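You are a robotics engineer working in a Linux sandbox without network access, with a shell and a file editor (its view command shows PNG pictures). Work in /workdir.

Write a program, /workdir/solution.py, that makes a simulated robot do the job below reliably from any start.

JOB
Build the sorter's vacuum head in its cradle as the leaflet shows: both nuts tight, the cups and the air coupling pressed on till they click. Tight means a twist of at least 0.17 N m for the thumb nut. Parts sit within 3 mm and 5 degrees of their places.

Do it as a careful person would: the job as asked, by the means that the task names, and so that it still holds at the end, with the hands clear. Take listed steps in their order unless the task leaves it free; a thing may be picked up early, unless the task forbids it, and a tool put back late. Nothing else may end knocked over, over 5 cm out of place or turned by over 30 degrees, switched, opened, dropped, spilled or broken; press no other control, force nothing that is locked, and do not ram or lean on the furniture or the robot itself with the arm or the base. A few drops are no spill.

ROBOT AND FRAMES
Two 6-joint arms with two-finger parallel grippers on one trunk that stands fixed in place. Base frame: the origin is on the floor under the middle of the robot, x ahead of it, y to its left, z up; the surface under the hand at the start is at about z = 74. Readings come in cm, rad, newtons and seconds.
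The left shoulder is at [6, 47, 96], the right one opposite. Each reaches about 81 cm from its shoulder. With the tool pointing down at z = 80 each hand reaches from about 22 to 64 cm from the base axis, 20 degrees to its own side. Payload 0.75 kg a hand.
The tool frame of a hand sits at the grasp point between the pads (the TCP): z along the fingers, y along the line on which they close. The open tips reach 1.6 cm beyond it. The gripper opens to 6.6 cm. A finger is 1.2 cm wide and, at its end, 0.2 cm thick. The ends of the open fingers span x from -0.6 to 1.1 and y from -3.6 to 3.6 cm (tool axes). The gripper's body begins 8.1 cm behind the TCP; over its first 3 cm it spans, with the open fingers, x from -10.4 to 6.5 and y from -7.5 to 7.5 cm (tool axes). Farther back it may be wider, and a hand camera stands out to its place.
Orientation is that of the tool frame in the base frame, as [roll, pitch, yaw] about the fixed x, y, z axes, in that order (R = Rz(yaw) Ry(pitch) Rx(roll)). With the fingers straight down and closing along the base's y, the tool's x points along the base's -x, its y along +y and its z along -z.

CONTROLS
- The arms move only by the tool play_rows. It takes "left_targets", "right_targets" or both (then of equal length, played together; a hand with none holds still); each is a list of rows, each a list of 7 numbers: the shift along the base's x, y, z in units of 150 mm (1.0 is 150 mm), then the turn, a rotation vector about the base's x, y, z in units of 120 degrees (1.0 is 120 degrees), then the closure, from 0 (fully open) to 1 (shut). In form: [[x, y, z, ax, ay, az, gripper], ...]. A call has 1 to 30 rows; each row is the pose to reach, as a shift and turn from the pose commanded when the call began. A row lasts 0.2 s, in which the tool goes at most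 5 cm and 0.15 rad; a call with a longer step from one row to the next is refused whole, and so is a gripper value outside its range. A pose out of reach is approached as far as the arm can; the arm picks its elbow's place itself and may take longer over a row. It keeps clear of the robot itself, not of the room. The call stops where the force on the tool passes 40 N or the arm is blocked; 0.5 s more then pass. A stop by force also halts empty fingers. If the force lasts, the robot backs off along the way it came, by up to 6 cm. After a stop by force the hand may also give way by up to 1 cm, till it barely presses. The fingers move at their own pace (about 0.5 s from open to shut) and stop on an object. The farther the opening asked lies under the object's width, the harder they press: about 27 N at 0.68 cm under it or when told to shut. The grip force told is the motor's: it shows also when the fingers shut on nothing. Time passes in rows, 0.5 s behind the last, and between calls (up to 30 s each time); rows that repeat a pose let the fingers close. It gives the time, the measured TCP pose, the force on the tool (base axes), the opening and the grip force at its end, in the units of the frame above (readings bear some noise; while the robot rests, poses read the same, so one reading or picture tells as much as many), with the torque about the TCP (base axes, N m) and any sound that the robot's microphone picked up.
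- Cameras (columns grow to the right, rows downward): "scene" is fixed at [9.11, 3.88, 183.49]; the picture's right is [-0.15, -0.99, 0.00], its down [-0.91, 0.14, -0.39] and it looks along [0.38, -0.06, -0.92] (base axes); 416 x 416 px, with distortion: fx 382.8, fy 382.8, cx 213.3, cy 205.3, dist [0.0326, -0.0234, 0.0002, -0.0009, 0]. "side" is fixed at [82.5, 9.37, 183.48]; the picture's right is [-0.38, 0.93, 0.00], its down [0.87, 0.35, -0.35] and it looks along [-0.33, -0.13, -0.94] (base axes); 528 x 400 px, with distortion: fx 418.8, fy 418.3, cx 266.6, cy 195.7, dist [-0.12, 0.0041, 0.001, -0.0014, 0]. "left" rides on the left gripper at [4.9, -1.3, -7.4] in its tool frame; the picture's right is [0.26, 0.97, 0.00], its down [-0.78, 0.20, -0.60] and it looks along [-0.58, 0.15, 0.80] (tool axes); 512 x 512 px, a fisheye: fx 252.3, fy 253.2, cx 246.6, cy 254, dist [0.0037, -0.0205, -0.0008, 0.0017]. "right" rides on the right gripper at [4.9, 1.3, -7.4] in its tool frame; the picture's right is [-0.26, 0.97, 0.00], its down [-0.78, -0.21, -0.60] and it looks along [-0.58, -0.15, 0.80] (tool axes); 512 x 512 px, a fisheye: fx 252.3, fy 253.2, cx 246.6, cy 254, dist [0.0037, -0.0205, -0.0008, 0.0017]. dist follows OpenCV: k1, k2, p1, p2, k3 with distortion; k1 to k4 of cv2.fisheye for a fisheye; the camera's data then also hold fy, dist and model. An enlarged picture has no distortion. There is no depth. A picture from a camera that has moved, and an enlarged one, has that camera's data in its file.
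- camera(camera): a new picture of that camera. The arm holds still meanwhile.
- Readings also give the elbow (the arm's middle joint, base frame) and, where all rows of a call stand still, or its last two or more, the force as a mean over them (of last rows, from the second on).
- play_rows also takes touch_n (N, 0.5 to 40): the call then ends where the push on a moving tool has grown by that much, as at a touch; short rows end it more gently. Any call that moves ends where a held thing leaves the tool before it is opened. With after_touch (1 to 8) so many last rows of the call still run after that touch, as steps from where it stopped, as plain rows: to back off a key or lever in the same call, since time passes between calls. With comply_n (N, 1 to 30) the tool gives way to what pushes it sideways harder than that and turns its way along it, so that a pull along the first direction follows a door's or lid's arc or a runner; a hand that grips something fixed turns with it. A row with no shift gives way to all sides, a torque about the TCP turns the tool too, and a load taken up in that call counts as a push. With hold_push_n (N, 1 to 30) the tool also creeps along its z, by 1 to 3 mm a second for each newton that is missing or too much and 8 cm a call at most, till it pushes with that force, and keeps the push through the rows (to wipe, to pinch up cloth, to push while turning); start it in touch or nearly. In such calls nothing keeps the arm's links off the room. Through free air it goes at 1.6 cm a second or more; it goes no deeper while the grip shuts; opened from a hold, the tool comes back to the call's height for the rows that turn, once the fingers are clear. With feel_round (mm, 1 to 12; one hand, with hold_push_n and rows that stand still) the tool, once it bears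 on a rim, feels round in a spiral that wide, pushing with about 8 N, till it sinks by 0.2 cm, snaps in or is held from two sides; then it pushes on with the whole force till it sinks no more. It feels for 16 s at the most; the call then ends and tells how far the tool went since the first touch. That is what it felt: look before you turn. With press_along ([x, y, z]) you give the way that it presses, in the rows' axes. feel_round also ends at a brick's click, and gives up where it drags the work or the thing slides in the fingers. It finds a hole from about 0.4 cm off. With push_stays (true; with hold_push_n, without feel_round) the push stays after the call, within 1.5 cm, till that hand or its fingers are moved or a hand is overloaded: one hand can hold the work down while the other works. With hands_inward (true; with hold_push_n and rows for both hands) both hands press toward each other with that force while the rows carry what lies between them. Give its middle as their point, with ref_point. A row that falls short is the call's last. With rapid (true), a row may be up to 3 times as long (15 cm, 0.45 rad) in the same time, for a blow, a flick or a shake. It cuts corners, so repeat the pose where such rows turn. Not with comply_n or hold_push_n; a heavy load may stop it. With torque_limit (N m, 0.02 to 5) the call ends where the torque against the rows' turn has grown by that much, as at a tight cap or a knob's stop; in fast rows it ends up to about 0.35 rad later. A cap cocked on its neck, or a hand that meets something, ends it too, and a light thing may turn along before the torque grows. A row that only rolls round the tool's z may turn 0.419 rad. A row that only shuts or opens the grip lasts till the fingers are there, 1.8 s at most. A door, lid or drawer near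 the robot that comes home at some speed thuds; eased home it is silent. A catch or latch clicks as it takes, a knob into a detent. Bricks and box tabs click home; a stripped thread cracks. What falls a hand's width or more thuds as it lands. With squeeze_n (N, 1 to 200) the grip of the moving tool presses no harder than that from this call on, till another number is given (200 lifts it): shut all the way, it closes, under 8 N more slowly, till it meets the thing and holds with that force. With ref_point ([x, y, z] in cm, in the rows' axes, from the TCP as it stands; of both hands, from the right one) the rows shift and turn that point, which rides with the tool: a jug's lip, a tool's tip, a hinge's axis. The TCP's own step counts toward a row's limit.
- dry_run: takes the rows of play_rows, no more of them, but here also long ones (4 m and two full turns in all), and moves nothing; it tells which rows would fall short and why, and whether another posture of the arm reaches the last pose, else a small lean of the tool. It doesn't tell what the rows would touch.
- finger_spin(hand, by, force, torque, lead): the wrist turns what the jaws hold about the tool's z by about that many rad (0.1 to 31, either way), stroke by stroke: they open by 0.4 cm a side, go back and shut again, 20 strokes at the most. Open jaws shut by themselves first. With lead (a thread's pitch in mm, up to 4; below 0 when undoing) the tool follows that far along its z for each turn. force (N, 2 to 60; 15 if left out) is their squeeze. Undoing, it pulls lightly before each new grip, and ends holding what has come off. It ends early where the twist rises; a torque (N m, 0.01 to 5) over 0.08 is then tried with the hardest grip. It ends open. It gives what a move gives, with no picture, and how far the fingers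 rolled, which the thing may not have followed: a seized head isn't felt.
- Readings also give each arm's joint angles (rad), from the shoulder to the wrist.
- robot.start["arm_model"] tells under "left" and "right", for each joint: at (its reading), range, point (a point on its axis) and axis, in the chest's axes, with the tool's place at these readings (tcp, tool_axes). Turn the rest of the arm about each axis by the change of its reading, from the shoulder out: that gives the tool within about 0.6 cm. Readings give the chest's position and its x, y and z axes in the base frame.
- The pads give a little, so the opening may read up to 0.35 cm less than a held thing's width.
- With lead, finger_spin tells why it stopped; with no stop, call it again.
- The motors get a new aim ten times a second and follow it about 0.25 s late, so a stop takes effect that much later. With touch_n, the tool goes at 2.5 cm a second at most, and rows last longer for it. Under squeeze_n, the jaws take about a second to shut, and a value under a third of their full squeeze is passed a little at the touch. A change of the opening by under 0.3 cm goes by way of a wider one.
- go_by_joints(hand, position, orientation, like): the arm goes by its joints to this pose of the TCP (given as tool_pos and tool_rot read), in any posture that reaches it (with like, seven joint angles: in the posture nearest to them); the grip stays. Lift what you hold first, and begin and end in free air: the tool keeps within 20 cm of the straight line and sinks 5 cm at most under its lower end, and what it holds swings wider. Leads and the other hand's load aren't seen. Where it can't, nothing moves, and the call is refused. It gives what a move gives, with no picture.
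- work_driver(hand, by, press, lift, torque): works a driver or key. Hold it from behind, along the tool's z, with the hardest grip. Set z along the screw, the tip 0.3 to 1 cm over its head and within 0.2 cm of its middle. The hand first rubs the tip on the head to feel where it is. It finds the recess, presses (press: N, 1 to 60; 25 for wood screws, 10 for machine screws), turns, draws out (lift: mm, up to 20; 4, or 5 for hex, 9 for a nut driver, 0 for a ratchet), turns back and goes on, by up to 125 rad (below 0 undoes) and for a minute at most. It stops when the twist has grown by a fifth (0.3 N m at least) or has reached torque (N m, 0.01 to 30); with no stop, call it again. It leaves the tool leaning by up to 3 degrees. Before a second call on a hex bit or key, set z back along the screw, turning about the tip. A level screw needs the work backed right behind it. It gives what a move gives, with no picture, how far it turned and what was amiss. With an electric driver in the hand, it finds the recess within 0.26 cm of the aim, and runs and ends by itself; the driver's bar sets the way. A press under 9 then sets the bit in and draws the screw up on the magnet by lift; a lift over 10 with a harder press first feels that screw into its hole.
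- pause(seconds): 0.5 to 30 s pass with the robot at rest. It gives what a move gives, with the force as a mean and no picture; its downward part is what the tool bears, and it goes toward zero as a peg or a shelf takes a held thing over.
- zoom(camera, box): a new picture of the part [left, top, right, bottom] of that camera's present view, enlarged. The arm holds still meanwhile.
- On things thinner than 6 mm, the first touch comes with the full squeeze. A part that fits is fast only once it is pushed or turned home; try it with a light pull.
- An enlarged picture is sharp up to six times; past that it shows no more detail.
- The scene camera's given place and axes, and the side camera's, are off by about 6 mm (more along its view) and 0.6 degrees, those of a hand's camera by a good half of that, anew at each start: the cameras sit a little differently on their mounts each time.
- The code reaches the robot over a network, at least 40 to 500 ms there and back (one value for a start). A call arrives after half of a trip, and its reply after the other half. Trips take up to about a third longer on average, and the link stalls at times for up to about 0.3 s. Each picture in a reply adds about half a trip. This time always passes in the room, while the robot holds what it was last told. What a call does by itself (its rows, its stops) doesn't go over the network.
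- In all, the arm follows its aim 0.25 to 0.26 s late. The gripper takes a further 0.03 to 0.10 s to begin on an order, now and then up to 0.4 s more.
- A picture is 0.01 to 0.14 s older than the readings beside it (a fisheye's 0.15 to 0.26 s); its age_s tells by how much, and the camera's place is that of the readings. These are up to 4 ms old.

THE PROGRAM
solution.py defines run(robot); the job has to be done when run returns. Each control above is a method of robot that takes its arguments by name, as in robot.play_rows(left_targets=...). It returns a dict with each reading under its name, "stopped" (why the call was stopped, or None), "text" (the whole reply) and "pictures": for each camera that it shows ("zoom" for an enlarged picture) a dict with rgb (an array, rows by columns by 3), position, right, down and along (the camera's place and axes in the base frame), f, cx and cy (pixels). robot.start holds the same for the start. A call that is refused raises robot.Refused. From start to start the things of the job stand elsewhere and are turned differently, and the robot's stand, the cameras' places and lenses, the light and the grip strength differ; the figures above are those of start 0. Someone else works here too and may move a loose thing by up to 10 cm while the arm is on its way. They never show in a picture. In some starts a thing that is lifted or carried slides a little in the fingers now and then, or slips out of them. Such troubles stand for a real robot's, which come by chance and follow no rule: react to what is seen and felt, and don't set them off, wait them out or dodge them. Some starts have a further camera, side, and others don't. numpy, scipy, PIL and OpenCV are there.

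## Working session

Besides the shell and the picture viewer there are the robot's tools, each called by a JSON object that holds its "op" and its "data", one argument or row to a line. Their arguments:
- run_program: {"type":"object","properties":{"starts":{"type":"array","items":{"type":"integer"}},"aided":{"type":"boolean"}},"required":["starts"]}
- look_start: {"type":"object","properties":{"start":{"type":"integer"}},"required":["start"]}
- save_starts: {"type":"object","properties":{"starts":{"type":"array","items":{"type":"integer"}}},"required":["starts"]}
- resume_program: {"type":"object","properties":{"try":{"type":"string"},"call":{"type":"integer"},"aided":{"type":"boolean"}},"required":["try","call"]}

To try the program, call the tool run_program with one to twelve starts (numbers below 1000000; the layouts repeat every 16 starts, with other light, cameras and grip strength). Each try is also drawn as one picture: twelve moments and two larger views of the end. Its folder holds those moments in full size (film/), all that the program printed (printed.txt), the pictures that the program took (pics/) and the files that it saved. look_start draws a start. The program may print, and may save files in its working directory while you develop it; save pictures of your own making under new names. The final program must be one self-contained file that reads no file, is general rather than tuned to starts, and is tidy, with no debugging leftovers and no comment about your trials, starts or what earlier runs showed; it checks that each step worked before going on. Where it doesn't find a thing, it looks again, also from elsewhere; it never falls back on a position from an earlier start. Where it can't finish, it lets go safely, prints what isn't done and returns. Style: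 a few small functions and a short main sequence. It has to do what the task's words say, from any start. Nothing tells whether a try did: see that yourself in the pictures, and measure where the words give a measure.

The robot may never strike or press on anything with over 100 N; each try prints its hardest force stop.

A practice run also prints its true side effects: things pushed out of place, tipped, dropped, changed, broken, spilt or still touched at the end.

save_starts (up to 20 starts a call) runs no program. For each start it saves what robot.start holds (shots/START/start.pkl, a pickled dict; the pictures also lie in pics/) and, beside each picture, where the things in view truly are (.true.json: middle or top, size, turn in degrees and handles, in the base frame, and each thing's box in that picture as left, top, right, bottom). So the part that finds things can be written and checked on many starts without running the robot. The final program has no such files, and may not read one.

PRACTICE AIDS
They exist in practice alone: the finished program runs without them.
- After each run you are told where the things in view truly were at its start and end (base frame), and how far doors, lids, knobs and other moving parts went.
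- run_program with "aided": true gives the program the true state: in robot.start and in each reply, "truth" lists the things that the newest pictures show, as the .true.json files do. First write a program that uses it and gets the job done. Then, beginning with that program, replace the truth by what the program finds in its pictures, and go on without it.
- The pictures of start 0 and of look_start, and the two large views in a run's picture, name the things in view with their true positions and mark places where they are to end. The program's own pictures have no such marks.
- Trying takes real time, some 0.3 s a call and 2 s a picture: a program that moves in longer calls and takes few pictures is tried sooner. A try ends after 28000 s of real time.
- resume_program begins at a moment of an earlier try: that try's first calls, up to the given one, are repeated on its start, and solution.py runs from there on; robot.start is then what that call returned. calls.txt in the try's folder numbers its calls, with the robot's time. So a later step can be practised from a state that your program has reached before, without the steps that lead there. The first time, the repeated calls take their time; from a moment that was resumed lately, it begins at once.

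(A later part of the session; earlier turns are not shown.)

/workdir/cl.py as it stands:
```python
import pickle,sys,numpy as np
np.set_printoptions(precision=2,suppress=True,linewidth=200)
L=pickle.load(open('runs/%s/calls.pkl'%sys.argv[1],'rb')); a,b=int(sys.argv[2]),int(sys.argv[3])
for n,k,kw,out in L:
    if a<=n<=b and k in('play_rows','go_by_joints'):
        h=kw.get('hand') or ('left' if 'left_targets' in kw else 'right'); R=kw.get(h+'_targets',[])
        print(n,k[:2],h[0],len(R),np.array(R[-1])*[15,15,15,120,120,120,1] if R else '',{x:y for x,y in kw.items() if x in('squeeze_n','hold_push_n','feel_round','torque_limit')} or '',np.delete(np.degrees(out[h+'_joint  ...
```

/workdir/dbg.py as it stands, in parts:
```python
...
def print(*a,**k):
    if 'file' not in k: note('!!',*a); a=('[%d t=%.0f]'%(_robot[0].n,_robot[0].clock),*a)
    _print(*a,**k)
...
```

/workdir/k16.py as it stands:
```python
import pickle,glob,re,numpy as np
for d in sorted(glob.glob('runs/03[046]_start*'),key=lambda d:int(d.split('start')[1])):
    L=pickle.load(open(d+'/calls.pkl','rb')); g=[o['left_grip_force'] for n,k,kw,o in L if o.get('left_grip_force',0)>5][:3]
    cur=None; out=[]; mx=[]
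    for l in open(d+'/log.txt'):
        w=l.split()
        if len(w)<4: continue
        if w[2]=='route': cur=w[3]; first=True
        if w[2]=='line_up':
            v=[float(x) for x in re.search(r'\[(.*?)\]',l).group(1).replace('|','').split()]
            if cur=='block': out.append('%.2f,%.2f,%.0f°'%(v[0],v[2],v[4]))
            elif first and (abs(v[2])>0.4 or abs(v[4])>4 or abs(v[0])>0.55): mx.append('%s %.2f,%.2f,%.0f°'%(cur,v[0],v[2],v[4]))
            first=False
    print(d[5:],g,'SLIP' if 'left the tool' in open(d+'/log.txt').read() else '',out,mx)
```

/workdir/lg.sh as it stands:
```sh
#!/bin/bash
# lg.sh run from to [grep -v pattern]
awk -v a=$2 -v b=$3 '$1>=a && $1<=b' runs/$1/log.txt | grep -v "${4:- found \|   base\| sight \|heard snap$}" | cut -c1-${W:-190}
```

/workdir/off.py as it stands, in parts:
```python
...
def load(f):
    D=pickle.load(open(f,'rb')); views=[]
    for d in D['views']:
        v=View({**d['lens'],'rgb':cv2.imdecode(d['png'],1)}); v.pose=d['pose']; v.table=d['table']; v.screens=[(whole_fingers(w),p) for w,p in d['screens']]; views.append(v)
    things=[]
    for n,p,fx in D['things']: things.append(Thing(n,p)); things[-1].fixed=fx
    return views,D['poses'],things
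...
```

```bash
cd /workdir && export OMP_NUM_THREADS=1 && python k16.py; python cl.py 036_start21 52 60; python cl.py 030_start1 50 62;  python cl.py 034_start13 50 62
```

```text
030_start0 [27.2, 26.8, 27.0]  ['0.11,0.03,-0°'] []
030_start1 [22.9, 18.4, 17.9] SLIP ['0.03,-0.06,-0°'] ['cup 0.31,-0.03,-5°']
030_start2 [26.1, 25.9, 25.9] SLIP ['-0.06,-0.04,0°'] []
030_start3 [22.0, 22.0, 21.8]  ['0.03,-0.09,1°'] ['keeper 0.20,-0.50,4°']
030_start4 [33.0, 32.6, 33.2]  ['0.05,-0.01,-0°'] []
030_start5 [32.6, 32.7, 32.2]  ['0.29,-0.26,1°'] ['cup 0.18,-0.45,-1°']
030_start6 [33.1, 32.7, 33.1]  ['0.26,-0.07,0°'] []
030_start7 [31.6, 32.2, 32.5]  ['0.16,-0.47,0°'] []
034_start8 [33.4, 33.4, 33.2]  ['-0.11,-0.01,-0°'] []
034_start9 [33.1, 33.0, 32.9]  ['0.02,-0.11,0°'] ['stem 0.03,-0.55,1°']
034_start10 [27.3, 27.4, 27.1]  ['-0.11,-0.22,-0°'] ['stem 0.59,-0.15,2°']
034_start11 [32.6, 33.5, 33.2]  ['0.08,-0.03,0°'] []
034_start12 [25.7, 26.2, 26.5]  ['-0.23,-0.94,4°', '-0.03,-0.05,-0°'] ['stem 0.70,-0.31,-5°']
034_start13 [32.9, 24.8, 24.3] SLIP ['0.24,-0.40,-1°'] ['stem 0.40,-0.43,0°']
034_start14 [33.1, 33.2, 33.1]  ['-0.04,-0.07,0°'] []
034_start15 [27.1, 27.0, 26.4]  ['0.28,-0.54,1°', '-0.07,-0.28,-0°'] ['stem 0.01,-0.44,-1°']
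036_start16 [33.0, 32.6, 32.7]  ['0.05,0.03,0°'] ['nut -0.26,-0.49,0°']
036_start17 [33.1, 33.2, 33.3]  ['0.12,0.05,0°'] ['coupling -0.05,-0.74,-3°']
036_start18 [21.0, 21.2, 21.1]  ['-0.17,-0.12,0°'] ['stem 0.01,-0.62,1°', 'cup -0.25,-0.49,1°']
036_start19 [33.3, 32.6, 32.9]  ['-0.10,-0.10,-0°'] []
036_start20 [33.0, 33.2, 33.2]  ['-0.00,-0.16,0°'] []
036_start21 [33.6, 33.4, 32.9] SLIP [] []
036_start22 [32.8, 33.1, 33.4]  ['0.05,-0.36,0°'] ['keeper 0.18,-0.81,6°']
036_start23 [33.1, 33.0, 32.9]  ['-0.03,-0.10,0°'] []
036_start24 [23.0, 23.2, 22.8]  ['-0.09,-0.04,0°'] []
036_start25 [24.8, 24.7, 24.5]  ['0.06,-0.11,0°'] []
036_start26 [32.9, 32.7, 32.3]  ['-0.13,-0.09,-0°'] ['stem 0.11,-0.05,4°']
036_start28 [32.8, 32.7, 32.9]  ['0.12,0.14,-0°'] ['stem 0.13,-0.55,-2°', 'nut -0.07,-0.42,-1°']
52 pl l 2 [0.06 0.3  0.01 0.32 0.34 1.81 0.24]  [ 45.7  32.7 101.4 -42.6  65.4 -44.1] [42.35, 27.37, 81.75] [-3.  4.  1.] 4.99 
53 pl l 3 [ 0.17 -0.15 -3.85 -0.33 -0.32 -0.28  0.24]  [ 45.6  37.9 100.9 -44.   61.9 -40.7] [42.41, 27.29, 77.98] [-3.  3.  3.] 4.99 
54 pl l 3 [-0.14  0.18 -1.19  0.24 -0.04  0.15  0.24]  [ 45.5  39.3 100.9 -44.8  60.6 -39.1] [42.51, 27.29, 76.94] [-1. -1.  3.] 4.99 
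55 pl l 1 [-0.  0.  0. -0.  0. -0.  1.]  [ 45.6  39.5 100.9 -45.   60.6 -38.8] [42.51, 27.33, 76.89] [-2.  3.  4.] 3.58 
56 pl l 5 [-0.32  0.32  6.7  -0.02 -0.1   0.29  1.  ]  [ 45.5  31.8 102.  -41.9  66.1 -44.5] [42.01, 27.8, 82.2] [ 5. -4. -9.] 3.58 
57 pl l 25 [ -8.69  -1.64   5.86 -41.08 -18.09  93.4    1.  ]  [ 39.6   7.1 115.4  -4.7  60.3  27. ] [33.07, 26.42, 89.03] [-4.  4. -4.] 3.58 
58 pl l 25 [ 16.86 -19.07  -0.26 -31.53  31.62 105.26   1.  ]  [ 35.1  16.1 102.4  23.1  55.8  80.5] [37.44, 16.94, 90.17] [ 6. -3. -1.] 0.0 stopped in row 16 (left hand): the held thing left the tool; the comma
59 go l 0   [ 35.3  16.1 102.4  22.4  56.3  80.5] [37.32, 17.12, 90.09] [-0. -0. -4.] 0.0 
60 pl l 1 [ 0.13 -0.01 -0.45 -0.18  0.47  0.85  0.85] {'squeeze_n': 200} [ 35.2  16.  102.4  23.1  55.9  80.4] [37.37, 16.9, 90.18] [ 1. -1.  0.] 1.01 
50 pl l 2 [ 0.21 -0.4  -0.   -0.05  0.06  0.89  0.24]  [32.9 48.9 69.2 33.9 85.4 50.4] [39.1, 12.32, 81.75] [-7.  5.  1.] 4.99 
51 pl l 3 [ 0.06 -0.02 -3.84 -0.05 -0.11 -0.12  0.24]  [33.  53.1 68.9 34.1 82.2 48.5] [39.11, 12.31, 77.99] [-6.  5.  3.] 4.99 
52 pl l 3 [-0.03  0.01 -1.08 -0.13  0.2  -0.05  0.24]  [33.  54.3 68.8 34.3 81.2 47.9] [39.09, 12.31, 76.98] [-7.  5.  3.] 4.99 
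53 pl l 1 [0. 0. 0. 0. 0. 0. 1.]  [33.  54.5 68.5 34.3 81.3 48. ] [39.14, 12.26, 76.96] [-6.  6.  3.] 3.56 
54 pl l 5 [-0.26  0.25  7.02 -0.01 -0.27 -0.32  1.  ]  [33.  48.  69.4 33.9 87.2 51.2] [38.66, 12.57, 82.67] [-4.  2. -0.] 0.0 stopped in row 5 (left hand): the held thing left the tool; the comman
55 go l 0   [33.  48.  69.4 33.9 87.2 51.2] [38.66, 12.57, 82.68] [ 4. -2. -1.] 0.0 
56 pl l 1 [ 0.06 -0.02 -0.13  0.15 -0.21  0.09  0.85] {'squeeze_n': 200} [33.  48.  69.4 33.9 87.2 51.1] [38.66, 12.58, 82.68] [-1. -0. -0.] 0.99 
57 pl l 3 [ 0.08 -0.07  4.83 -0.57 -0.71 -0.1   0.85]  [33.  44.6 68.4 33.8 91.1 53.7] [38.64, 12.61, 86.35] [ 0. -0. -3.] 0.99 
58 pl l 1 [0. 0. 0. 0. 0. 0. 0.]  [33.  44.5 68.1 33.8 91.3 53.9] [38.72, 12.57, 86.54] [-1.  1. -4.] 6.6 
59 pl l 22 [-16.53  39.55  18.48  18.23 -43.19  -6.5    0.  ]  [-16.9 -40.  122.7   1.1  90.6   2.5] [22.72, 51.69, 106.79] [ 3. -1.  3.] 6.6 
60 pl l 23 [ 22.2  -40.94 -20.3   -3.35 -15.5  -58.68   0.  ]  [42.7 28.  92.6  0.7 38.3  2.4] [44.36, 11.4, 85.79] [-4.  5.  2.] 6.6 
61 pl r 24 [ 22.76  41.37 -20.36   1.27 -16.26  60.27   0.  ]  [44.  29.3 90.5 -3.9 40.7  2.8] [44.45, -11.07, 85.55] [-4. -4.  1.] 6.6 
51 pl l 1 [0.   0.   0.   0.   0.   0.   0.24] {'squeeze_n': 200} [ 54.7  25.2 116.1 -72.7  34.2 -63.6] [40.52, 16.77, 82.19] [-2.  3.  2.] 4.99 
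52 pl l 2 [-0.2   0.19 -0.08  0.11  0.58  1.27  0.24]  [ 54.8  25.2 116.  -70.7  34.7 -64.2] [40.3, 16.93, 82.06] [-2.  3.  1.] 4.99 
53 pl l 3 [-0.07 -0.25 -3.96 -0.41  0.35 -0.5   0.24]  [ 54.9  31.1 115.9 -79.1  32.9 -53.9] [40.21, 16.79, 78.29] [-2.  3.  4.] 4.99 
54 pl l 3 [-0.12  0.2  -1.4   0.37  0.14 -0.3   0.24]  [ 55.   33.2 115.8 -82.7  32.4 -50.3] [40.17, 16.79, 76.98] [1. 1. 3.] 4.99 
55 pl l 1 [-0.  0. -0.  0.  0. -0.  1.]  [ 54.9  33.2 115.8 -82.8  32.3 -50.5] [40.24, 16.75, 77.0] [-1.  1.  4.] 3.57 
56 pl l 4 [ 0.01  0.47  6.97 -0.03 -0.95  0.62  1.  ]  [ 54.8  23.7 116.7 -68.9  35.3 -66.9] [40.04, 17.38, 82.78] [-2.  2. -1.] 0.0 stopped in row 4 (left hand): the held thing left the tool; the comman
57 go l 0   [ 54.8  23.7 116.7 -68.8  35.3 -66.9] [40.04, 17.37, 82.78] [ 0. -0. -0.] 0.0 
58 pl l 1 [ 0.06 -0.22  0.16 -0.42  0.02  0.22  0.85] {'squeeze_n': 200} [ 54.8  23.7 116.7 -68.7  35.3 -66.9] [40.03, 17.38, 82.78] [-1.  2. -2.] 1.0 
59 pl l 3 [ 0.21 -0.05  4.89 -0.64 -0.88  0.39  0.85]  [ 54.8  17.9 115.6 -61.   38.2 -76.6] [40.14, 17.33, 86.92] [ 1. -0. -4.] 1.0 
60 pl l 1 [-0.  0.  0. -0.  0.  0.  0.]  [ 54.8  17.7 115.5 -60.6  38.2 -77.1] [40.1, 17.3, 87.02] [ 1. -1. -4.] 6.6 
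61 pl l 25 [ -7.44  34.26  14.93 -54.85  -9.59 128.33   0.  ]  [  5.9 -21.7 120.2 -20.9  74.7 -23.4] [33.26, 51.09, 103.05] [ 4. -0.  0.] 6.6 
62 pl l 10 [-10.77   1.63   3.63 -20.78  -6.1   48.84   0.  ]  [-16.4 -39.6 122.2  -2.7  91.    0.9] [22.47, 52.82, 106.96] [3. 1. 2.] 6.6 
```

```bash
cd /workdir && export OMP_NUM_THREADS=1 && cat > k17.py <<'E'
import pickle,glob,numpy as np
np.set_printoptions(precision=1,suppress=True,linewidth=200)
A=[];B=[]
for d in sorted(glob.glob('runs/03[046]_start*'),key=lambda d:int(d.split('start')[1])):
    L=pickle.load(open(d+'/calls.pkl','rb')); rows=[]
    for n,k,kw,o in L[40:90]:
        if k=='play_rows' and 'left_targets' in kw and 'hold_push_n' not in kw:
            dz=kw['left_targets'][-1][2]*15
            (A if 3.4<o['left_width']<3.7 else B).append((np.sign(dz)*(abs(dz)>1),o['left_wrist_force'][2]))
for X in (A,B):
    X=np.array(X); print([(s,(X[:,0]==s).sum(),X[X[:,0]==s,1].mean().round(2)) for s in (-1,0,1)])
E
python k17.py; ./lg.sh 034_start12 47 85;  ./lg.sh 034_start15 47 85; ./lg.sh 030_start7 47 80
```

```text
[(-1, np.int64(66), np.float64(-2.04)), (0, np.int64(45), np.float64(2.1)), (1, np.int64(55), np.float64(-7.07))]
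[(-1, np.int64(158), np.float64(2.16)), (0, np.int64(136), np.float64(-0.24)), (1, np.int64(70), np.float64(-1.06))]
  49   94 inspect block [0.52 0.16 -0.05 | -0.1 0.3 -0.9] 0.96^
  53  100 down l [-0.04 0.05 -0.07 | -0.1 0.1 0.2] F [-4  2  3] w 5.0 
  54  101 shut l [-0.00 0.03 -0.07 | 0.2 -0.2 0.2] F [-4  2  4] w 3.57 
  61  122 line_up 0.90 [-0.23 0.13 -0.94 | -0.0 3.5 0.4]
  64  128 line_up 0.91 [-0.03 -0.12 -0.05 | 0.1 -0.2 -0.0]
  66  132 near l [-0.22 -0.06 -0.13 | 0.1 0.2 -0.1] F [-15  -3  -2] w 3.57 
  68  136 pressed l [0.16 -0.01 0.08 | -0.5 -0.9 0.1] F [ 3  1 -6] w 3.57 
  74  141 seated block 0.95 [0.06 -0.05 -0.02 | -0.1 -0.1 -0.0]
  74  141 == done block real 136
  74  141 route coupling [ 57.9 -19.5  74. ] right tilt 45 [ 39.  47.  86. -69.  35. 104.] -> [60.99 -0.52 76.58] [40. 62. 48. -0. 25.  1.] True 3.0
  78  154 inspect coupling [0.11 -0.14 -0.12 | 0.5 0.3 0.0] 0.95^ 0.94^ 0.94^ 0.79^ 0.42L
  82  160 down r [-0.10 -0.13 -0.12 | -0.4 0.3 0.0] F [-5 -3  3] w 3.19 
  83  161 shut r [0.02 -0.06 -0.11 | -0.3 0.3 -0.1] F [-6 -4  3] w 1.65 
  48   84 furnish leaflet [72.05 10.66 74.  ] 0.78
  48   84 furnish rack [ 63.2 -32.1  74. ] 0.75
  48   84 == done setup real 87
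  48   84 route block [39.5  20.25 74.  ] left tilt 40 [-53.  51.  76.  29.  83.  37.] -> [57.04  0.42 75.32] [ -33.   69.   37.  -39.   54. -103.] True 4.5
  50  106 inspect block [0.14 0.04 -0.04 | -0.3 0.4 0.3] 0.96^ 0.96^ 0.96^
  54  112 down l [0.06 -0.12 0.15 | -0.5 -0.1 0.2] F [-2  4  3] w 5.0 
  55  114 shut l [0.07 -0.12 0.14 | -0.5 -0.0 0.2] F [-4  4  6] w 3.59 
  61  133 line_up 0.81 [0.28 0.02 -0.54 | -0.4 1.2 0.1]
  64  136 line_up 0.86 [-0.07 -0.24 -0.28 | 0.1 -0.1 0.1]
  66  141 near l [-0.11 -0.02 -0.05 | 0.3 0.2 -0.3] F [-16  -3  -2] w 3.56 
  68  145 pressed l [0.44 0.02 1.09 | -0.4 -1.4 0.1] F [-11  -2  -5] w 3.56 
  74  158 !! the left arm did not get there: stopped in row 3 (left hand): the force on the tool passed its limit at 40 N (the readings are from after the stop); the commanded pose is now th
  83  182 seated block 0.94 [0.06 -0.03 -0.06 | 0.2 -0.1 -0.1]
  48   94 inspect block [0.15 -0.10 -0.03 | -0.1 -0.0 -1.5] 0.85^ spot 0.00
  52  100 down l [-0.05 0.06 -0.05 | 0.1 0.2 0.4] F [0 0 4] w 5.01 
  53  102 shut l [-0.03 0.04 -0.08 | 0.1 0.2 0.4] F [-3 -1  2] w 3.58 
  58  114 put l [-0.04 0.01 0.07 | -0.1 -0.2 0.1] F [-2  2  4] w 3.58 
  62  119 route block [39. 31. 74.] left tilt 40 [-27.  51.  76.   2.  93.   2.] -> [56.86  0.34 75.32] [ -33.   68.   38.  -39.   53. -103.] True 4.4
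  64  121 inspect block [0.17 -0.10 -0.03 | -0.0 0.0 -0.1] 0.92^ spot 0.00
  68  127 down l [-0.04 0.00 -0.08 | 0.2 0.1 -0.2] F [-6  2  3] w 4.97 
  69  129 shut l [-0.02 0.02 -0.11 | 0.2 0.1 -0.2] F [-7  3  5] w 3.58 
  75  144 line_up 0.87 [0.16 0.05 -0.47 | -0.0 0.2 0.1]
  77  147 near l [-0.33 0.07 -0.02 | 0.2 0.1 -0.3] F [-14  -3  -2] w 3.58 
  79  151 pressed l [0.06 0.06 -0.03 | -0.3 -0.9 -0.3] F [ 5  1 -6] w 3.58 
```

```bash
cd /workdir && python cl.py 036_start24 494 512; python - <<'E'
import pickle
L=pickle.load(open('runs/036_start24/calls.pkl','rb'))
for n,k,kw,o in L:
    if n in (497,499,500,556): print(n,o['text'][-700:].split('chest')[-1][-330:],'\n')
E
grep -h -B3 -A0 ' pressed ' runs/03[46]_*/log.txt | grep -c pressed; for d in runs/03[046]_start*; do awk -v d=$d '$3=="route"{p=$4} $3=="heard"{h=$4} $3=="near"{nr=$5" "$6" "$7; h="-"} $3=="pressed" && (p=="cup"||p=="coupling"){print substr(d,10),p,$4,h,nr,"->",$5,$6,$7,$10}' $d/log.txt; done > /tmp/press.txt; wc -l /tmp/press.txt; grep -v snap /tmp/press.txt
```

```text
495 pl l 3 [ 0.67 -1.54 -0.82 -1.15 -0.93 -0.03  1.  ]  [37.3 46.3 61.7  2.  42.9 -5. ] [56.65, 7.8, 85.67] [-8.  7.  1.] 2.44 
496 pl l 3 [ 0.31 -0.68 -1.2   0.21 -0.71 -0.42  1.  ]  [37.6 48.4 60.5  1.8 41.4 -5.2] [56.99, 7.22, 84.38] [-8.  7.  1.] 2.44 
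497 pl l 3 [-0.24  0.29 -0.54  0.39  0.71  0.05  1.  ] {'hold_push_n': 14, 'feel_round': 3} [37.7 49.7 62.6  2.2 35.6 -5.5] [57.25, 6.82, 82.59] [-4.  4.  4.] 2.44 stopped in row 3 (left hand): it sank and bears again, or is held from
498 go l 0   [37.7 49.7 62.6  2.2 35.7 -5.5] [57.23, 6.81, 82.62] [-4.  3.  0.] 2.44 
499 pl l 3 [ 0.15 -0.11  4.08 -0.8  -0.94  0.11  1.  ]  [37.7 49.2 62.3  2.  38.1 -5.5] [56.87, 7.13, 82.89] [ 11. -10. -13.] 2.42 
500 pl l 3 [-0.95  2.15  1.53  2.26  2.72 -0.07  1.  ]  [37.6 48.2 63.1  2.5 39.9 -6.2] [56.33, 7.62, 83.14] [-2.  1.  1.] 2.42 stopped in row 3 (left hand): the force on the tool passed its limit a
501 go l 0   [37.6 48.2 63.1  2.4 39.8 -6.2] [56.38, 7.61, 83.17] [ 4. -3. -2.] 2.42 
502 pl r 25 [-22.49 -47.09  15.04  -4.44  15.41 -62.49   0.  ]  [-15.  -38.3 121.   -1.1  91.2   2. ] [23.26, -52.02, 107.21] [ 4. -1.  2.] 6.56 
503 pl r 1 [-1.13 -0.18 -0.21  0.11  0.39 -1.61  0.  ]  [-16.3 -40.4 122.5  -1.1  92.2   2.3] [22.03, -52.08, 106.98] [ 4. -1.  2.] 6.56 
504 pl l 3 [ 0.15 -0.06  4.41 -0.65 -1.03  0.07  1.  ]  [37.5 45.7 61.8  2.5 43.4 -6.5] [56.35, 7.59, 86.18] [ 0. -1. -4.] 2.42 
505 pl l 12 [-18.16  -7.53  -7.28   0.57   1.8   10.31   1.  ]  [ 60.2  38.6  85.3 -27.2  32.8  48.1] [38.6, 0.14, 81.68] [-2.  3.  2.] 2.42 
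506 pl l 3 [-0.24  0.38 -4.37  0.68  0.44 -0.04  1.  ]  [ 60.1  43.   86.  -31.   28.6  52.3] [38.44, 0.42, 77.51] [ 0. -1.  2.] 2.42 
507 pl l 3 [ 0.16 -0.   -1.28  0.22 -0.03  0.57  1.  ]  [ 60.1  44.7  85.9 -32.5  27.9  54.1] [38.45, 0.6, 76.21] [-4.  7.  8.] 2.42 
508 go l 0   [ 60.1  44.7  85.8 -32.2  27.9  53.7] [38.46, 0.58, 76.21] [ 0.  2. -1.] 2.42 
509 pl l 1 [ 0.   -0.    0.    0.    0.    0.    0.44]  [ 60.1  44.7  85.8 -32.5  28.   54.1] [38.53, 0.59, 76.23] [-1.  0. -1.] 3.72 
510 pl l 4 [-0.    0.    5.89 -0.6  -0.28  0.11  0.44]  [ 60.1  38.9  85.8 -27.   33.4  48.2] [38.39, 0.67, 81.04] [ 1. -1. -6.] 3.72 
511 pl l 1 [ 0.  0.  0. -0.  0.  0.  0.]  [ 60.1  38.7  85.7 -27.   33.4  47.8] [38.4, 0.64, 81.2] [ 1. -4. -4.] 6.6 
512 pl l 25 [-8.39 50.35 22.49  7.7  21.46 42.74  0.  ]  [ -3.7 -26.  116.5  -5.1  81.7   7.1] [30.79, 50.4, 105.64] [6. 0. 3.] 6.6 
497  axes: [[1.0, 0.0, 0.0002], [0.0, 1.0, 0.0], [-0.0002, 0.0, 1.0]]
stopped in row 3 (left hand): it sank and bears again, or is held from two sides; the commanded pose is now the measured one 

499  axes: [[1.0, 0.0, -0.0001], [0.0, 1.0, 0.0], [0.0001, 0.0, 1.0]] 

500  axes: [[1.0, 0.0, -0.0001], [0.0, 1.0, 0.0], [0.0001, 0.0, 1.0]]
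stops so far: 1, the hardest at 40 N
stopped in row 3 (left hand): the force on the tool passed its limit at 40 N (the readings are from after the stop); the commanded pose is now the measured one 

556  axes: [[1.0, 0.0, 0.0], [0.0, 1.0, 0.0], [0.0, 0.0, 1.0]]
stops so far: 1, the hardest at 40 N
stopped in row 3 (left hand): it sank and bears again, or is held from two sides; the commanded pose is now the measured one 

273
143 /tmp/press.txt
start6 cup r - [-0.27 -0.35 -0.10 -> [-0.26 -0.38 1.06 -2.0
start13 coupling l - [-0.15 -0.16 -0.03 -> [0.74 -0.18 1.23 -2.8
start17 cup r - [-0.02 -0.28 0.02 -> [0.52 -0.02 0.30 -2.5
start24 cup l - [-0.12 0.18 -0.08 -> [0.44 0.01 -0.43 -2.7
start24 cup l - [0.23 -0.10 0.10 -> [1.33 -0.11 -0.19 -3.1
start24 cup l - [-0.13 0.12 -0.00 -> [0.63 0.00 0.26 16.2
start24 cup l - [-0.17 -0.01 0.06 -> [0.62 -0.11 0.02 20.2
start24 cup l - [0.01 -0.06 0.02 -> [0.69 -0.05 -0.51 44.2
start24 cup l - [0.09 0.24 0.33 -> [0.12 0.32 -0.82 73.8
start24 cup l - [0.26 0.47 0.57 -> [0.27 0.54 1.86 120.6
```

```bash
cd /workdir && python cl.py 036_start24 676 684; python - <<'E'
import pickle
L=pickle.load(open('runs/036_start24/calls.pkl','rb'))
for n,k,kw,o in L:
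    if n in (680,): print(n,o['text'].split('chest')[-1][-630:],'\n')
S=pickle.load(open('shots/0/start.pkl','rb'))
for j in S['arm_model']['right']['joints'] if 'joints' in S['arm_model']['right'] else [S['arm_model']['right']]: print(j)
E
./lg.sh 036_start17 430 672 | grep -v stroke | head -120
```

```text
676 pl r 25 [   0.32  -35.49   -9.7   -13.28   -8.4  -133.41    0.  ]  [ 22.2  32.9  94.5 -27.4  74.4 121.5] [45.5, -40.45, 82.93] [1. 1. 2.] 6.56 
677 pl r 5 [ -2.04  -5.63  -0.07 -10.38  -7.76 -20.57   0.  ]  [ 17.6  33.   99.1 -32.3  77.2 144.2] [43.34, -46.09, 82.69] [ 1. -0.  1.] 6.56 
679 pl r 25 [-24.53  -5.44  38.34   3.75  -0.4   86.84   0.  ]  [-17.  -55.6 106.1  -1.8  92.5   7.3] [19.02, -51.64, 120.98] [ 1. -0. -4.] 6.56 
680 pl r 8 [  2.75  -0.69 -13.89   7.76  31.46   5.69   0.  ]  [-20.1 -56.9 105.5   0.2  93.    2.1] [18.25, -51.4, 121.56] [ 2. -1. -2.] 6.56 
681 go r 0   [-20.3 -57.2 105.5   0.4  93.1   2.1] [18.09, -51.35, 121.61] [ 1. -0. -3.] 6.56 
682 pl r 8 [  4.06  -0.86 -15.41   9.18  32.21   3.36   0.  ]  [-16.6 -40.4 123.3  -1.1  91.3   2. ] [22.06, -52.2, 106.52] [ 0. -1.  3.] 6.56 
683 pl l 22 [ 22.94 -38.96 -15.02  -3.5  -15.96 -58.81   0.  ]  [41.3 21.7 91.5 -0.8 47.4 -1.3] [44.29, 13.6, 90.96] [-6.  4. -0.] 6.6 
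684 pl r 24 [ 22.9   43.24 -14.72   4.08 -16.    61.49   0.  ]  [44.5 26.9 83.4 -1.1 49.7  1.7] [44.65, -9.46, 90.88] [-5. -6.  0.] 6.56 
680  axes: [[1.0, 0.0, 0.0], [0.0, 1.0, 0.0], [0.0, 0.0, 1.0]]
stops so far: 1, the hardest at 40 N 

{'at': [0.46775, -0.01588, 0.0, 1.82404, -0.00052, 1.34757, 0.46496], 'range': [[-3.05433, 3.05433], [-1.81514, 1.22173], [0.0, 0.0], [0.03491, 3.10669], [-3.05433, 3.05433], [-1.8326, 2.19911], [-3.05433, 3.05433]], 'point': [[6.0, -47.0, -4.8], [6.0, -47.0, 0.0], [6.0, -47.0, 0.0], [10.89, -44.53, 30.09], [28.24, -35.76, 25.38], [36.92, -31.38, 23.03], [36.78, -31.45, 12.56]], 'axis': [[0.0, 0.0, 1.0], [-0.4509, 0.8926, 0.0], [0.0, 0.0, 0.0], [-0.4509, 0.8926, 0.0], [0.8675, 0.4383, -0.2353], [-0.451, 0.8925, -0.0005], [-0.0126, -0.0069, -0.9999]], 'slides': [False, False, False, False, False, False, False], 'tcp': [36.67, -31.52, 3.06], 'tool_axes': [[-0.9999, -0.0022, 0.0118], [-0.0023, 1.0, -0.0069], [-0.0118, -0.0069, -0.9999]]}
 431  719 line_up 0.73 [-0.27 0.10 -0.04 | -0.6 0.6 -0.0]
 433  722 near r [0.03 0.10 -0.11 | 0.2 0.1 -0.1] F [-10   0   1] w 2.23 
 435  741 pressed r [-0.08 0.02 -0.16 | -0.0 -0.7 -1.3] F [-8  1 -2] w 2.21 went: [-0.15, -0.03, -0.07]
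 441  745 seated nut 0.78 [-0.01 -0.00 0.52 | -0.4 -0.5 -0.0]
 449  757 straddle r [-0.08 0.01 -0.19 | -0.1 -0.1 0.1] F [2 2 2] w 3.5 
 470  793 straddle r [-0.27 -0.01 -0.87 | -0.3 0.6 -0.1] F [ 8  5 -1] w 3.5 
 485  808 firm [0.13 0.06 0.06 0.12 0.15 0.14 0.12 0.11 0.15 0.13 0.19 0.18 0.17 0.16]
 492  816 straddle r [-0.18 -0.09 -0.30 | -0.3 0.5 -0.2] F [-4 -2  2] w 3.49 
 544  917 straddle r [0.05 0.08 0.15 | -0.0 -0.2 0.3] F [0 1 1] w 3.47 
 559  933 firm [0.17 0.22 0.31 0.33 0.25 0.41 0.37 0.45 0.4  0.36 0.32 0.36 0.29 0.36]
 566  938 seated nut 0.67 [-0.05 -0.02 -0.07 | -0.2 0.2 0.0]
 566  938 == done nut real 2062
 566  938 route cup [48.7 -9.5 74. ] left tilt 40 [-54.  65.  47.   5.  28.  -7.] -> [56.83  7.49 80.53] [-42.  45.  73.  32.  28. -46.] True 2.5
 570  948 inspect cup [0.38 -0.30 0.08 | -0.8 -0.5 -0.0] 1.03^ 0.97^ 0.32L 0.31L 0.31L
 574  954 down l [-0.22 0.02 -0.29 | 0.3 0.4 -0.2] F [-7 10  4] w 4.3 
 575  954 shut l [-0.20 -0.02 -0.27 | 0.1 0.3 -0.2] F [-7 10  4] w 2.48 
 581  966 line_up 0.85 [-0.49 -0.09 -0.28 | -1.3 1.6 -0.0]
 583  969 near l [0.03 0.01 0.19 | 0.3 -0.2 -0.2] F [-9  1  1] w 2.48 
 585  973 pressed l [0.30 0.13 -0.33 | 0.7 -0.4 -0.1] F [-3  1  0] w 2.48 went: [0.21, -0.17, -0.11] / heard: snap / stopped in row 3 (left): SANK
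 591  977 seated cup 0.92 [-0.01 0.03 -0.00 | 0.2 -0.0 0.0]
 591  977 == done cup real 2127
 591  977 route cup [ 72.6 -27.6  74. ] right tilt 40 [ 15.  61.  55.   7.  24. -10.] -> [56.85  2.89 80.53] [ 43.  60.  44.   7.  37. -11.] True 2.4
 595  990 inspect cup [0.13 -0.04 0.04 | -0.0 -0.5 -0.0] 1.03^ 0.97^ 0.32L 0.31L 0.31L
 599  995 down r [0.04 -0.19 0.21 | 0.3 -0.2 -0.5] F [-8 -3  4] w 4.3 
 600  996 shut r [0.08 -0.07 0.24 | 0.5 -0.3 -0.1] F [-9 -3  2] w 2.58 
 605 1007 line_up 0.89 [-0.23 -0.01 -0.14 | -3.4 -0.9 -0.0]
 607 1010 near r [-0.02 -0.28 0.02 | -0.2 0.1 -0.2] F [-14   0   1] w 2.58 
 609 1028 pressed r [0.52 -0.02 0.30 | 0.5 -2.5 -0.8] F [-14   1   1] w 2.55 went: [-0.19, 0.12, -1.3] / stopped in row 3 (right): SANK
 613 1030 line_up 0.78 [-0.34 0.04 0.29 | 1.1 10.7 -0.0]
 616 1032 line_up 0.81 [-0.04 -0.04 -0.02 | -0.3 -0.7 0.0]
 618 1036 near r [-0.05 -0.24 0.30 | -0.3 -0.2 -0.2] F [-7  1  1] w 2.55 
 620 1039 pressed r [0.45 0.03 -0.03 | 0.0 -1.5 -0.7] F [ 0  1 -5] w 2.53 heard: snap
 626 1043 seated cup 0.83 [-0.01 0.01 -0.01 | -0.1 0.2 0.0]
 626 1043 == done cup real 2268
 626 1043 route cup [ 67.9 -15.2  74. ] right tilt 35 [27. 65. 46.  3. 35. -6.] -> [56.88 -1.71 80.53] [42. 54. 54. -2. 37.  3.] True 2.2
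 629 1054 inspect cup [0.19 0.00 -0.09 | 0.1 -0.4 0.0] 1.03^ 0.97^ 0.25L 0.24L 0.24L
 633 1059 down r [-0.03 -0.06 -0.09 | 0.0 0.2 0.4] F [-10  -6   3] w 4.3 
 634 1060 shut r [0.02 -0.02 -0.07 | 0.1 0.0 0.3] F [-8 -4  3] w 2.47 
 639 1070 line_up 0.85 [-0.16 0.17 0.10 | 0.1 -0.1 0.0]
 641 1074 near r [-0.14 0.03 0.02 | 0.1 -0.5 -0.1] F [-11   0   0] w 2.47 
 643 1078 pressed r [0.32 -0.00 -0.10 | 0.1 -1.2 -0.1] F [ 4 -1 -2] w 2.47 went: [0.28, 0.15, -0.1] / heard: snap / stopped in row 3 (right): SANK
 649 1082 seated cup 0.94 [-0.01 0.01 -0.01 | 0.1 0.1 0.0]
 649 1082 == done cup real 2337
 649 1082 route cup [ 60.1 -47.4  74. ] right tilt 25 [ -4.  40.  92.  23.  27. -43.] -> [56.9  -6.31 80.53] [ 37.  54.  51.   7.  52. -16.] True 2.1
 652 1095 inspect cup [0.13 -0.06 -0.04 | -0.1 -0.4 -0.0] 1.03^ 0.97^ 0.12L 0.11L 0.10L
 656 1100 down r [-0.16 0.07 -0.24 | 0.1 0.3 0.2] F [-3  1  3] w 4.27 
 657 1101 shut r [-0.12 0.11 -0.23 | 0.1 0.2 0.3] F [-3  1  3] w 2.43 
 662 1112 line_up 0.77 [0.02 0.11 0.10 | 0.5 0.2 -0.0]
 664 1116 near r [-0.09 0.11 0.10 | -0.4 0.0 0.1] F [-7  1  1] w 2.43 
 666 1119 pressed r [0.40 -0.00 -0.08 | -0.1 -1.6 -0.2] F [5 0 0] w 2.41 went: [0.34, 0.23, -0.12] / heard: snap / stopped in row 3 (right): SANK
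 672 1123 seated cup 0.94 [-0.00 0.01 0.00 | 0.1 0.1 0.0]
 672 1123 == done cup real 2408
 672 1123 !! The vacuum head is built.
 672 1123 times {'go_by_joints': (40, 90), 'play_rows': (519, 2078), 'zoom': (91, 122), 'camera': (22, 37)} real 2408 cpu 70
```

```bash
cd /workdir && mkdir -p keep/s036 && cp kin.py vis.py things.py see.py arm.py plan.py job.py dbg.py keep/s036/ && ./final.sh && cp solution.py keep/solution_036.py && cat sub.py k11.py k15.py; ls runs/036_start21/*.pkl | head -30; ls runs/036_start21/
```

```text
1409 solution.py
def sub(f, *pairs):
    f='/workdir/'+f; s=open(f).read()
    for a,b in pairs:
        assert s.count(a)==1,(f,a,s.count(a))
        s=s.replace(a,b)
    open(f,'w').write(s)
exec(open('bench.py').read())
cs=[c for c in gather(tuple(sys.argv[2:]) or ('030',)) if c[0]=='inspect']
half=int(sys.argv[1])
for c in cs[half::2]:
    tag,name,f,v=c; views,poses,things=load(f); P=poses[0]
    me=min((t for t in things if t.name==name and not t.fixed),key=lambda t:norm(t.at-P[:3,3]+v[:3])); others=without(things,me)
    view=views[0]; t0=time.time(); part=me
    away, results = unit((part.at - view.pose[:3, 3]) * [1, 1, 0]), []
    for bonus, guess in likely_poses(view, part, others):
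        up = guess[2, :3] ** 2
        for shift in (0, -0.4, 0.4):
            fix = locate([view], part.solids, frame(shift * away) @ guess, [*(0.7 - 0.6 * up), *(0.015 + 0.1 * up)], others, 0.8)
            lies_in_something = up[2] < 0.5 and clearance(carry(fix.pose, part.points), others) < -0.4
            results.append((fix.share + bonus - 0.3 * lies_in_something, fix.pose))
            if fix.share > 0.9: break
    share,pose=max(results,key=lambda r:r[0]); cl=lambda p:'LU^'[[0,-1,1].index(round(p[2,2]))]
    rival=max([(s,cl(p)) for s,p in results if p[:3,2]@pose[:3,2]<0.6],default=(0,''))
    print(f[14:-12],name,cl(me.pose),'->',cl(P),'new %.2f%s rival %.2f%s'%(share,cl(pose),*rival),'vs old',show(wgap(P,pose)),'z %.2f tilt %.1f'%(pose[2,3],np.degrees(np.arccos(abs(pose[2,2])))),'%.1fs'%(time.time()-t0),flush=True)
exec(open('/workdir/off.py').read())
import time
class A:
    def __init__(s,h): s.hand=h; s.offsets=np.zeros(6)
    def reaches(s,p,spare=0.0): return reachable(s.hand,p,s.offsets,spare)
arms=[A('left'),A('right')]
S=pickle.load(open('/workdir/runs/034_start12/state0570.pkl','rb')); things=[]
for n,p,fx in S['things']:
    if fx: things.append(Thing(n,p)); things[-1].fixed=fx
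block=[t for t in things if t.name=='block'][0]; seat=block.pose@frame((6.9,0,5.4))
name=sys.argv[1]
for at in ((72.8,-40.8),(76,-28),(79,-45),(70,-55),(60,-58),(67,-30),(70,-15),(30,-45),(25,0),(66,5),(51,0),(59,-30)):
    out=''
    for att in [attitudes(name)[i] for i in (0,1,4,7,10,-1)]:
        part=Thing(name,frame([*at,TABLE])@att); t0=time.time()
        try: p,leg,last=route(arms,[part],seat,things+[part]); out+=' %s%4.1f'%('A' if part.anyhow else 'D' if last else 'R',leg.cost)
        except Trouble: out+='  ---- '
    print(at,out,'%.1fs'%(time.time()-t0),flush=True)
runs/036_start21/calls.pkl
runs/036_start21/o0050_inspect.pkl
runs/036_start21/o0067_measure.pkl
runs/036_start21/o0089_inspect.pkl
runs/036_start21/o0094_measure.pkl
runs/036_start21/o0116_inspect.pkl
runs/036_start21/o0121_measure.pkl
runs/036_start21/o0162_inspect.pkl
runs/036_start21/o0168_measure.pkl
runs/036_start21/o0209_inspect.pkl
runs/036_start21/o0215_measure.pkl
runs/036_start21/o0256_inspect.pkl
runs/036_start21/o0262_measure.pkl
runs/036_start21/o0303_inspect.pkl
runs/036_start21/state0047.pkl
calls.pkl
calls.txt
film
film.png
log.txt
o0050_inspect.jpg
o0050_inspect.pkl
o0067_measure.jpg
o0067_measure.pkl
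o0089_inspect.jpg
o0089_inspect.pkl
o0094_measure.jpg
o0094_measure.pkl
o0116_inspect.jpg
o0116_inspect.pkl
o0121_measure.jpg
o0121_measure.pkl
o0162_inspect.jpg
o0162_inspect.pkl
o0168_measure.jpg
o0168_measure.pkl
o0209_inspect.jpg
o0209_inspect.pkl
o0215_measure.jpg
o0215_measure.pkl
o0256_inspect.jpg
o0256_inspect.pkl
o0262_measure.jpg
o0262_measure.pkl
o0303_inspect.jpg
o0303_inspect.pkl
pics
printed.txt
solution.py
state0047.pkl
```

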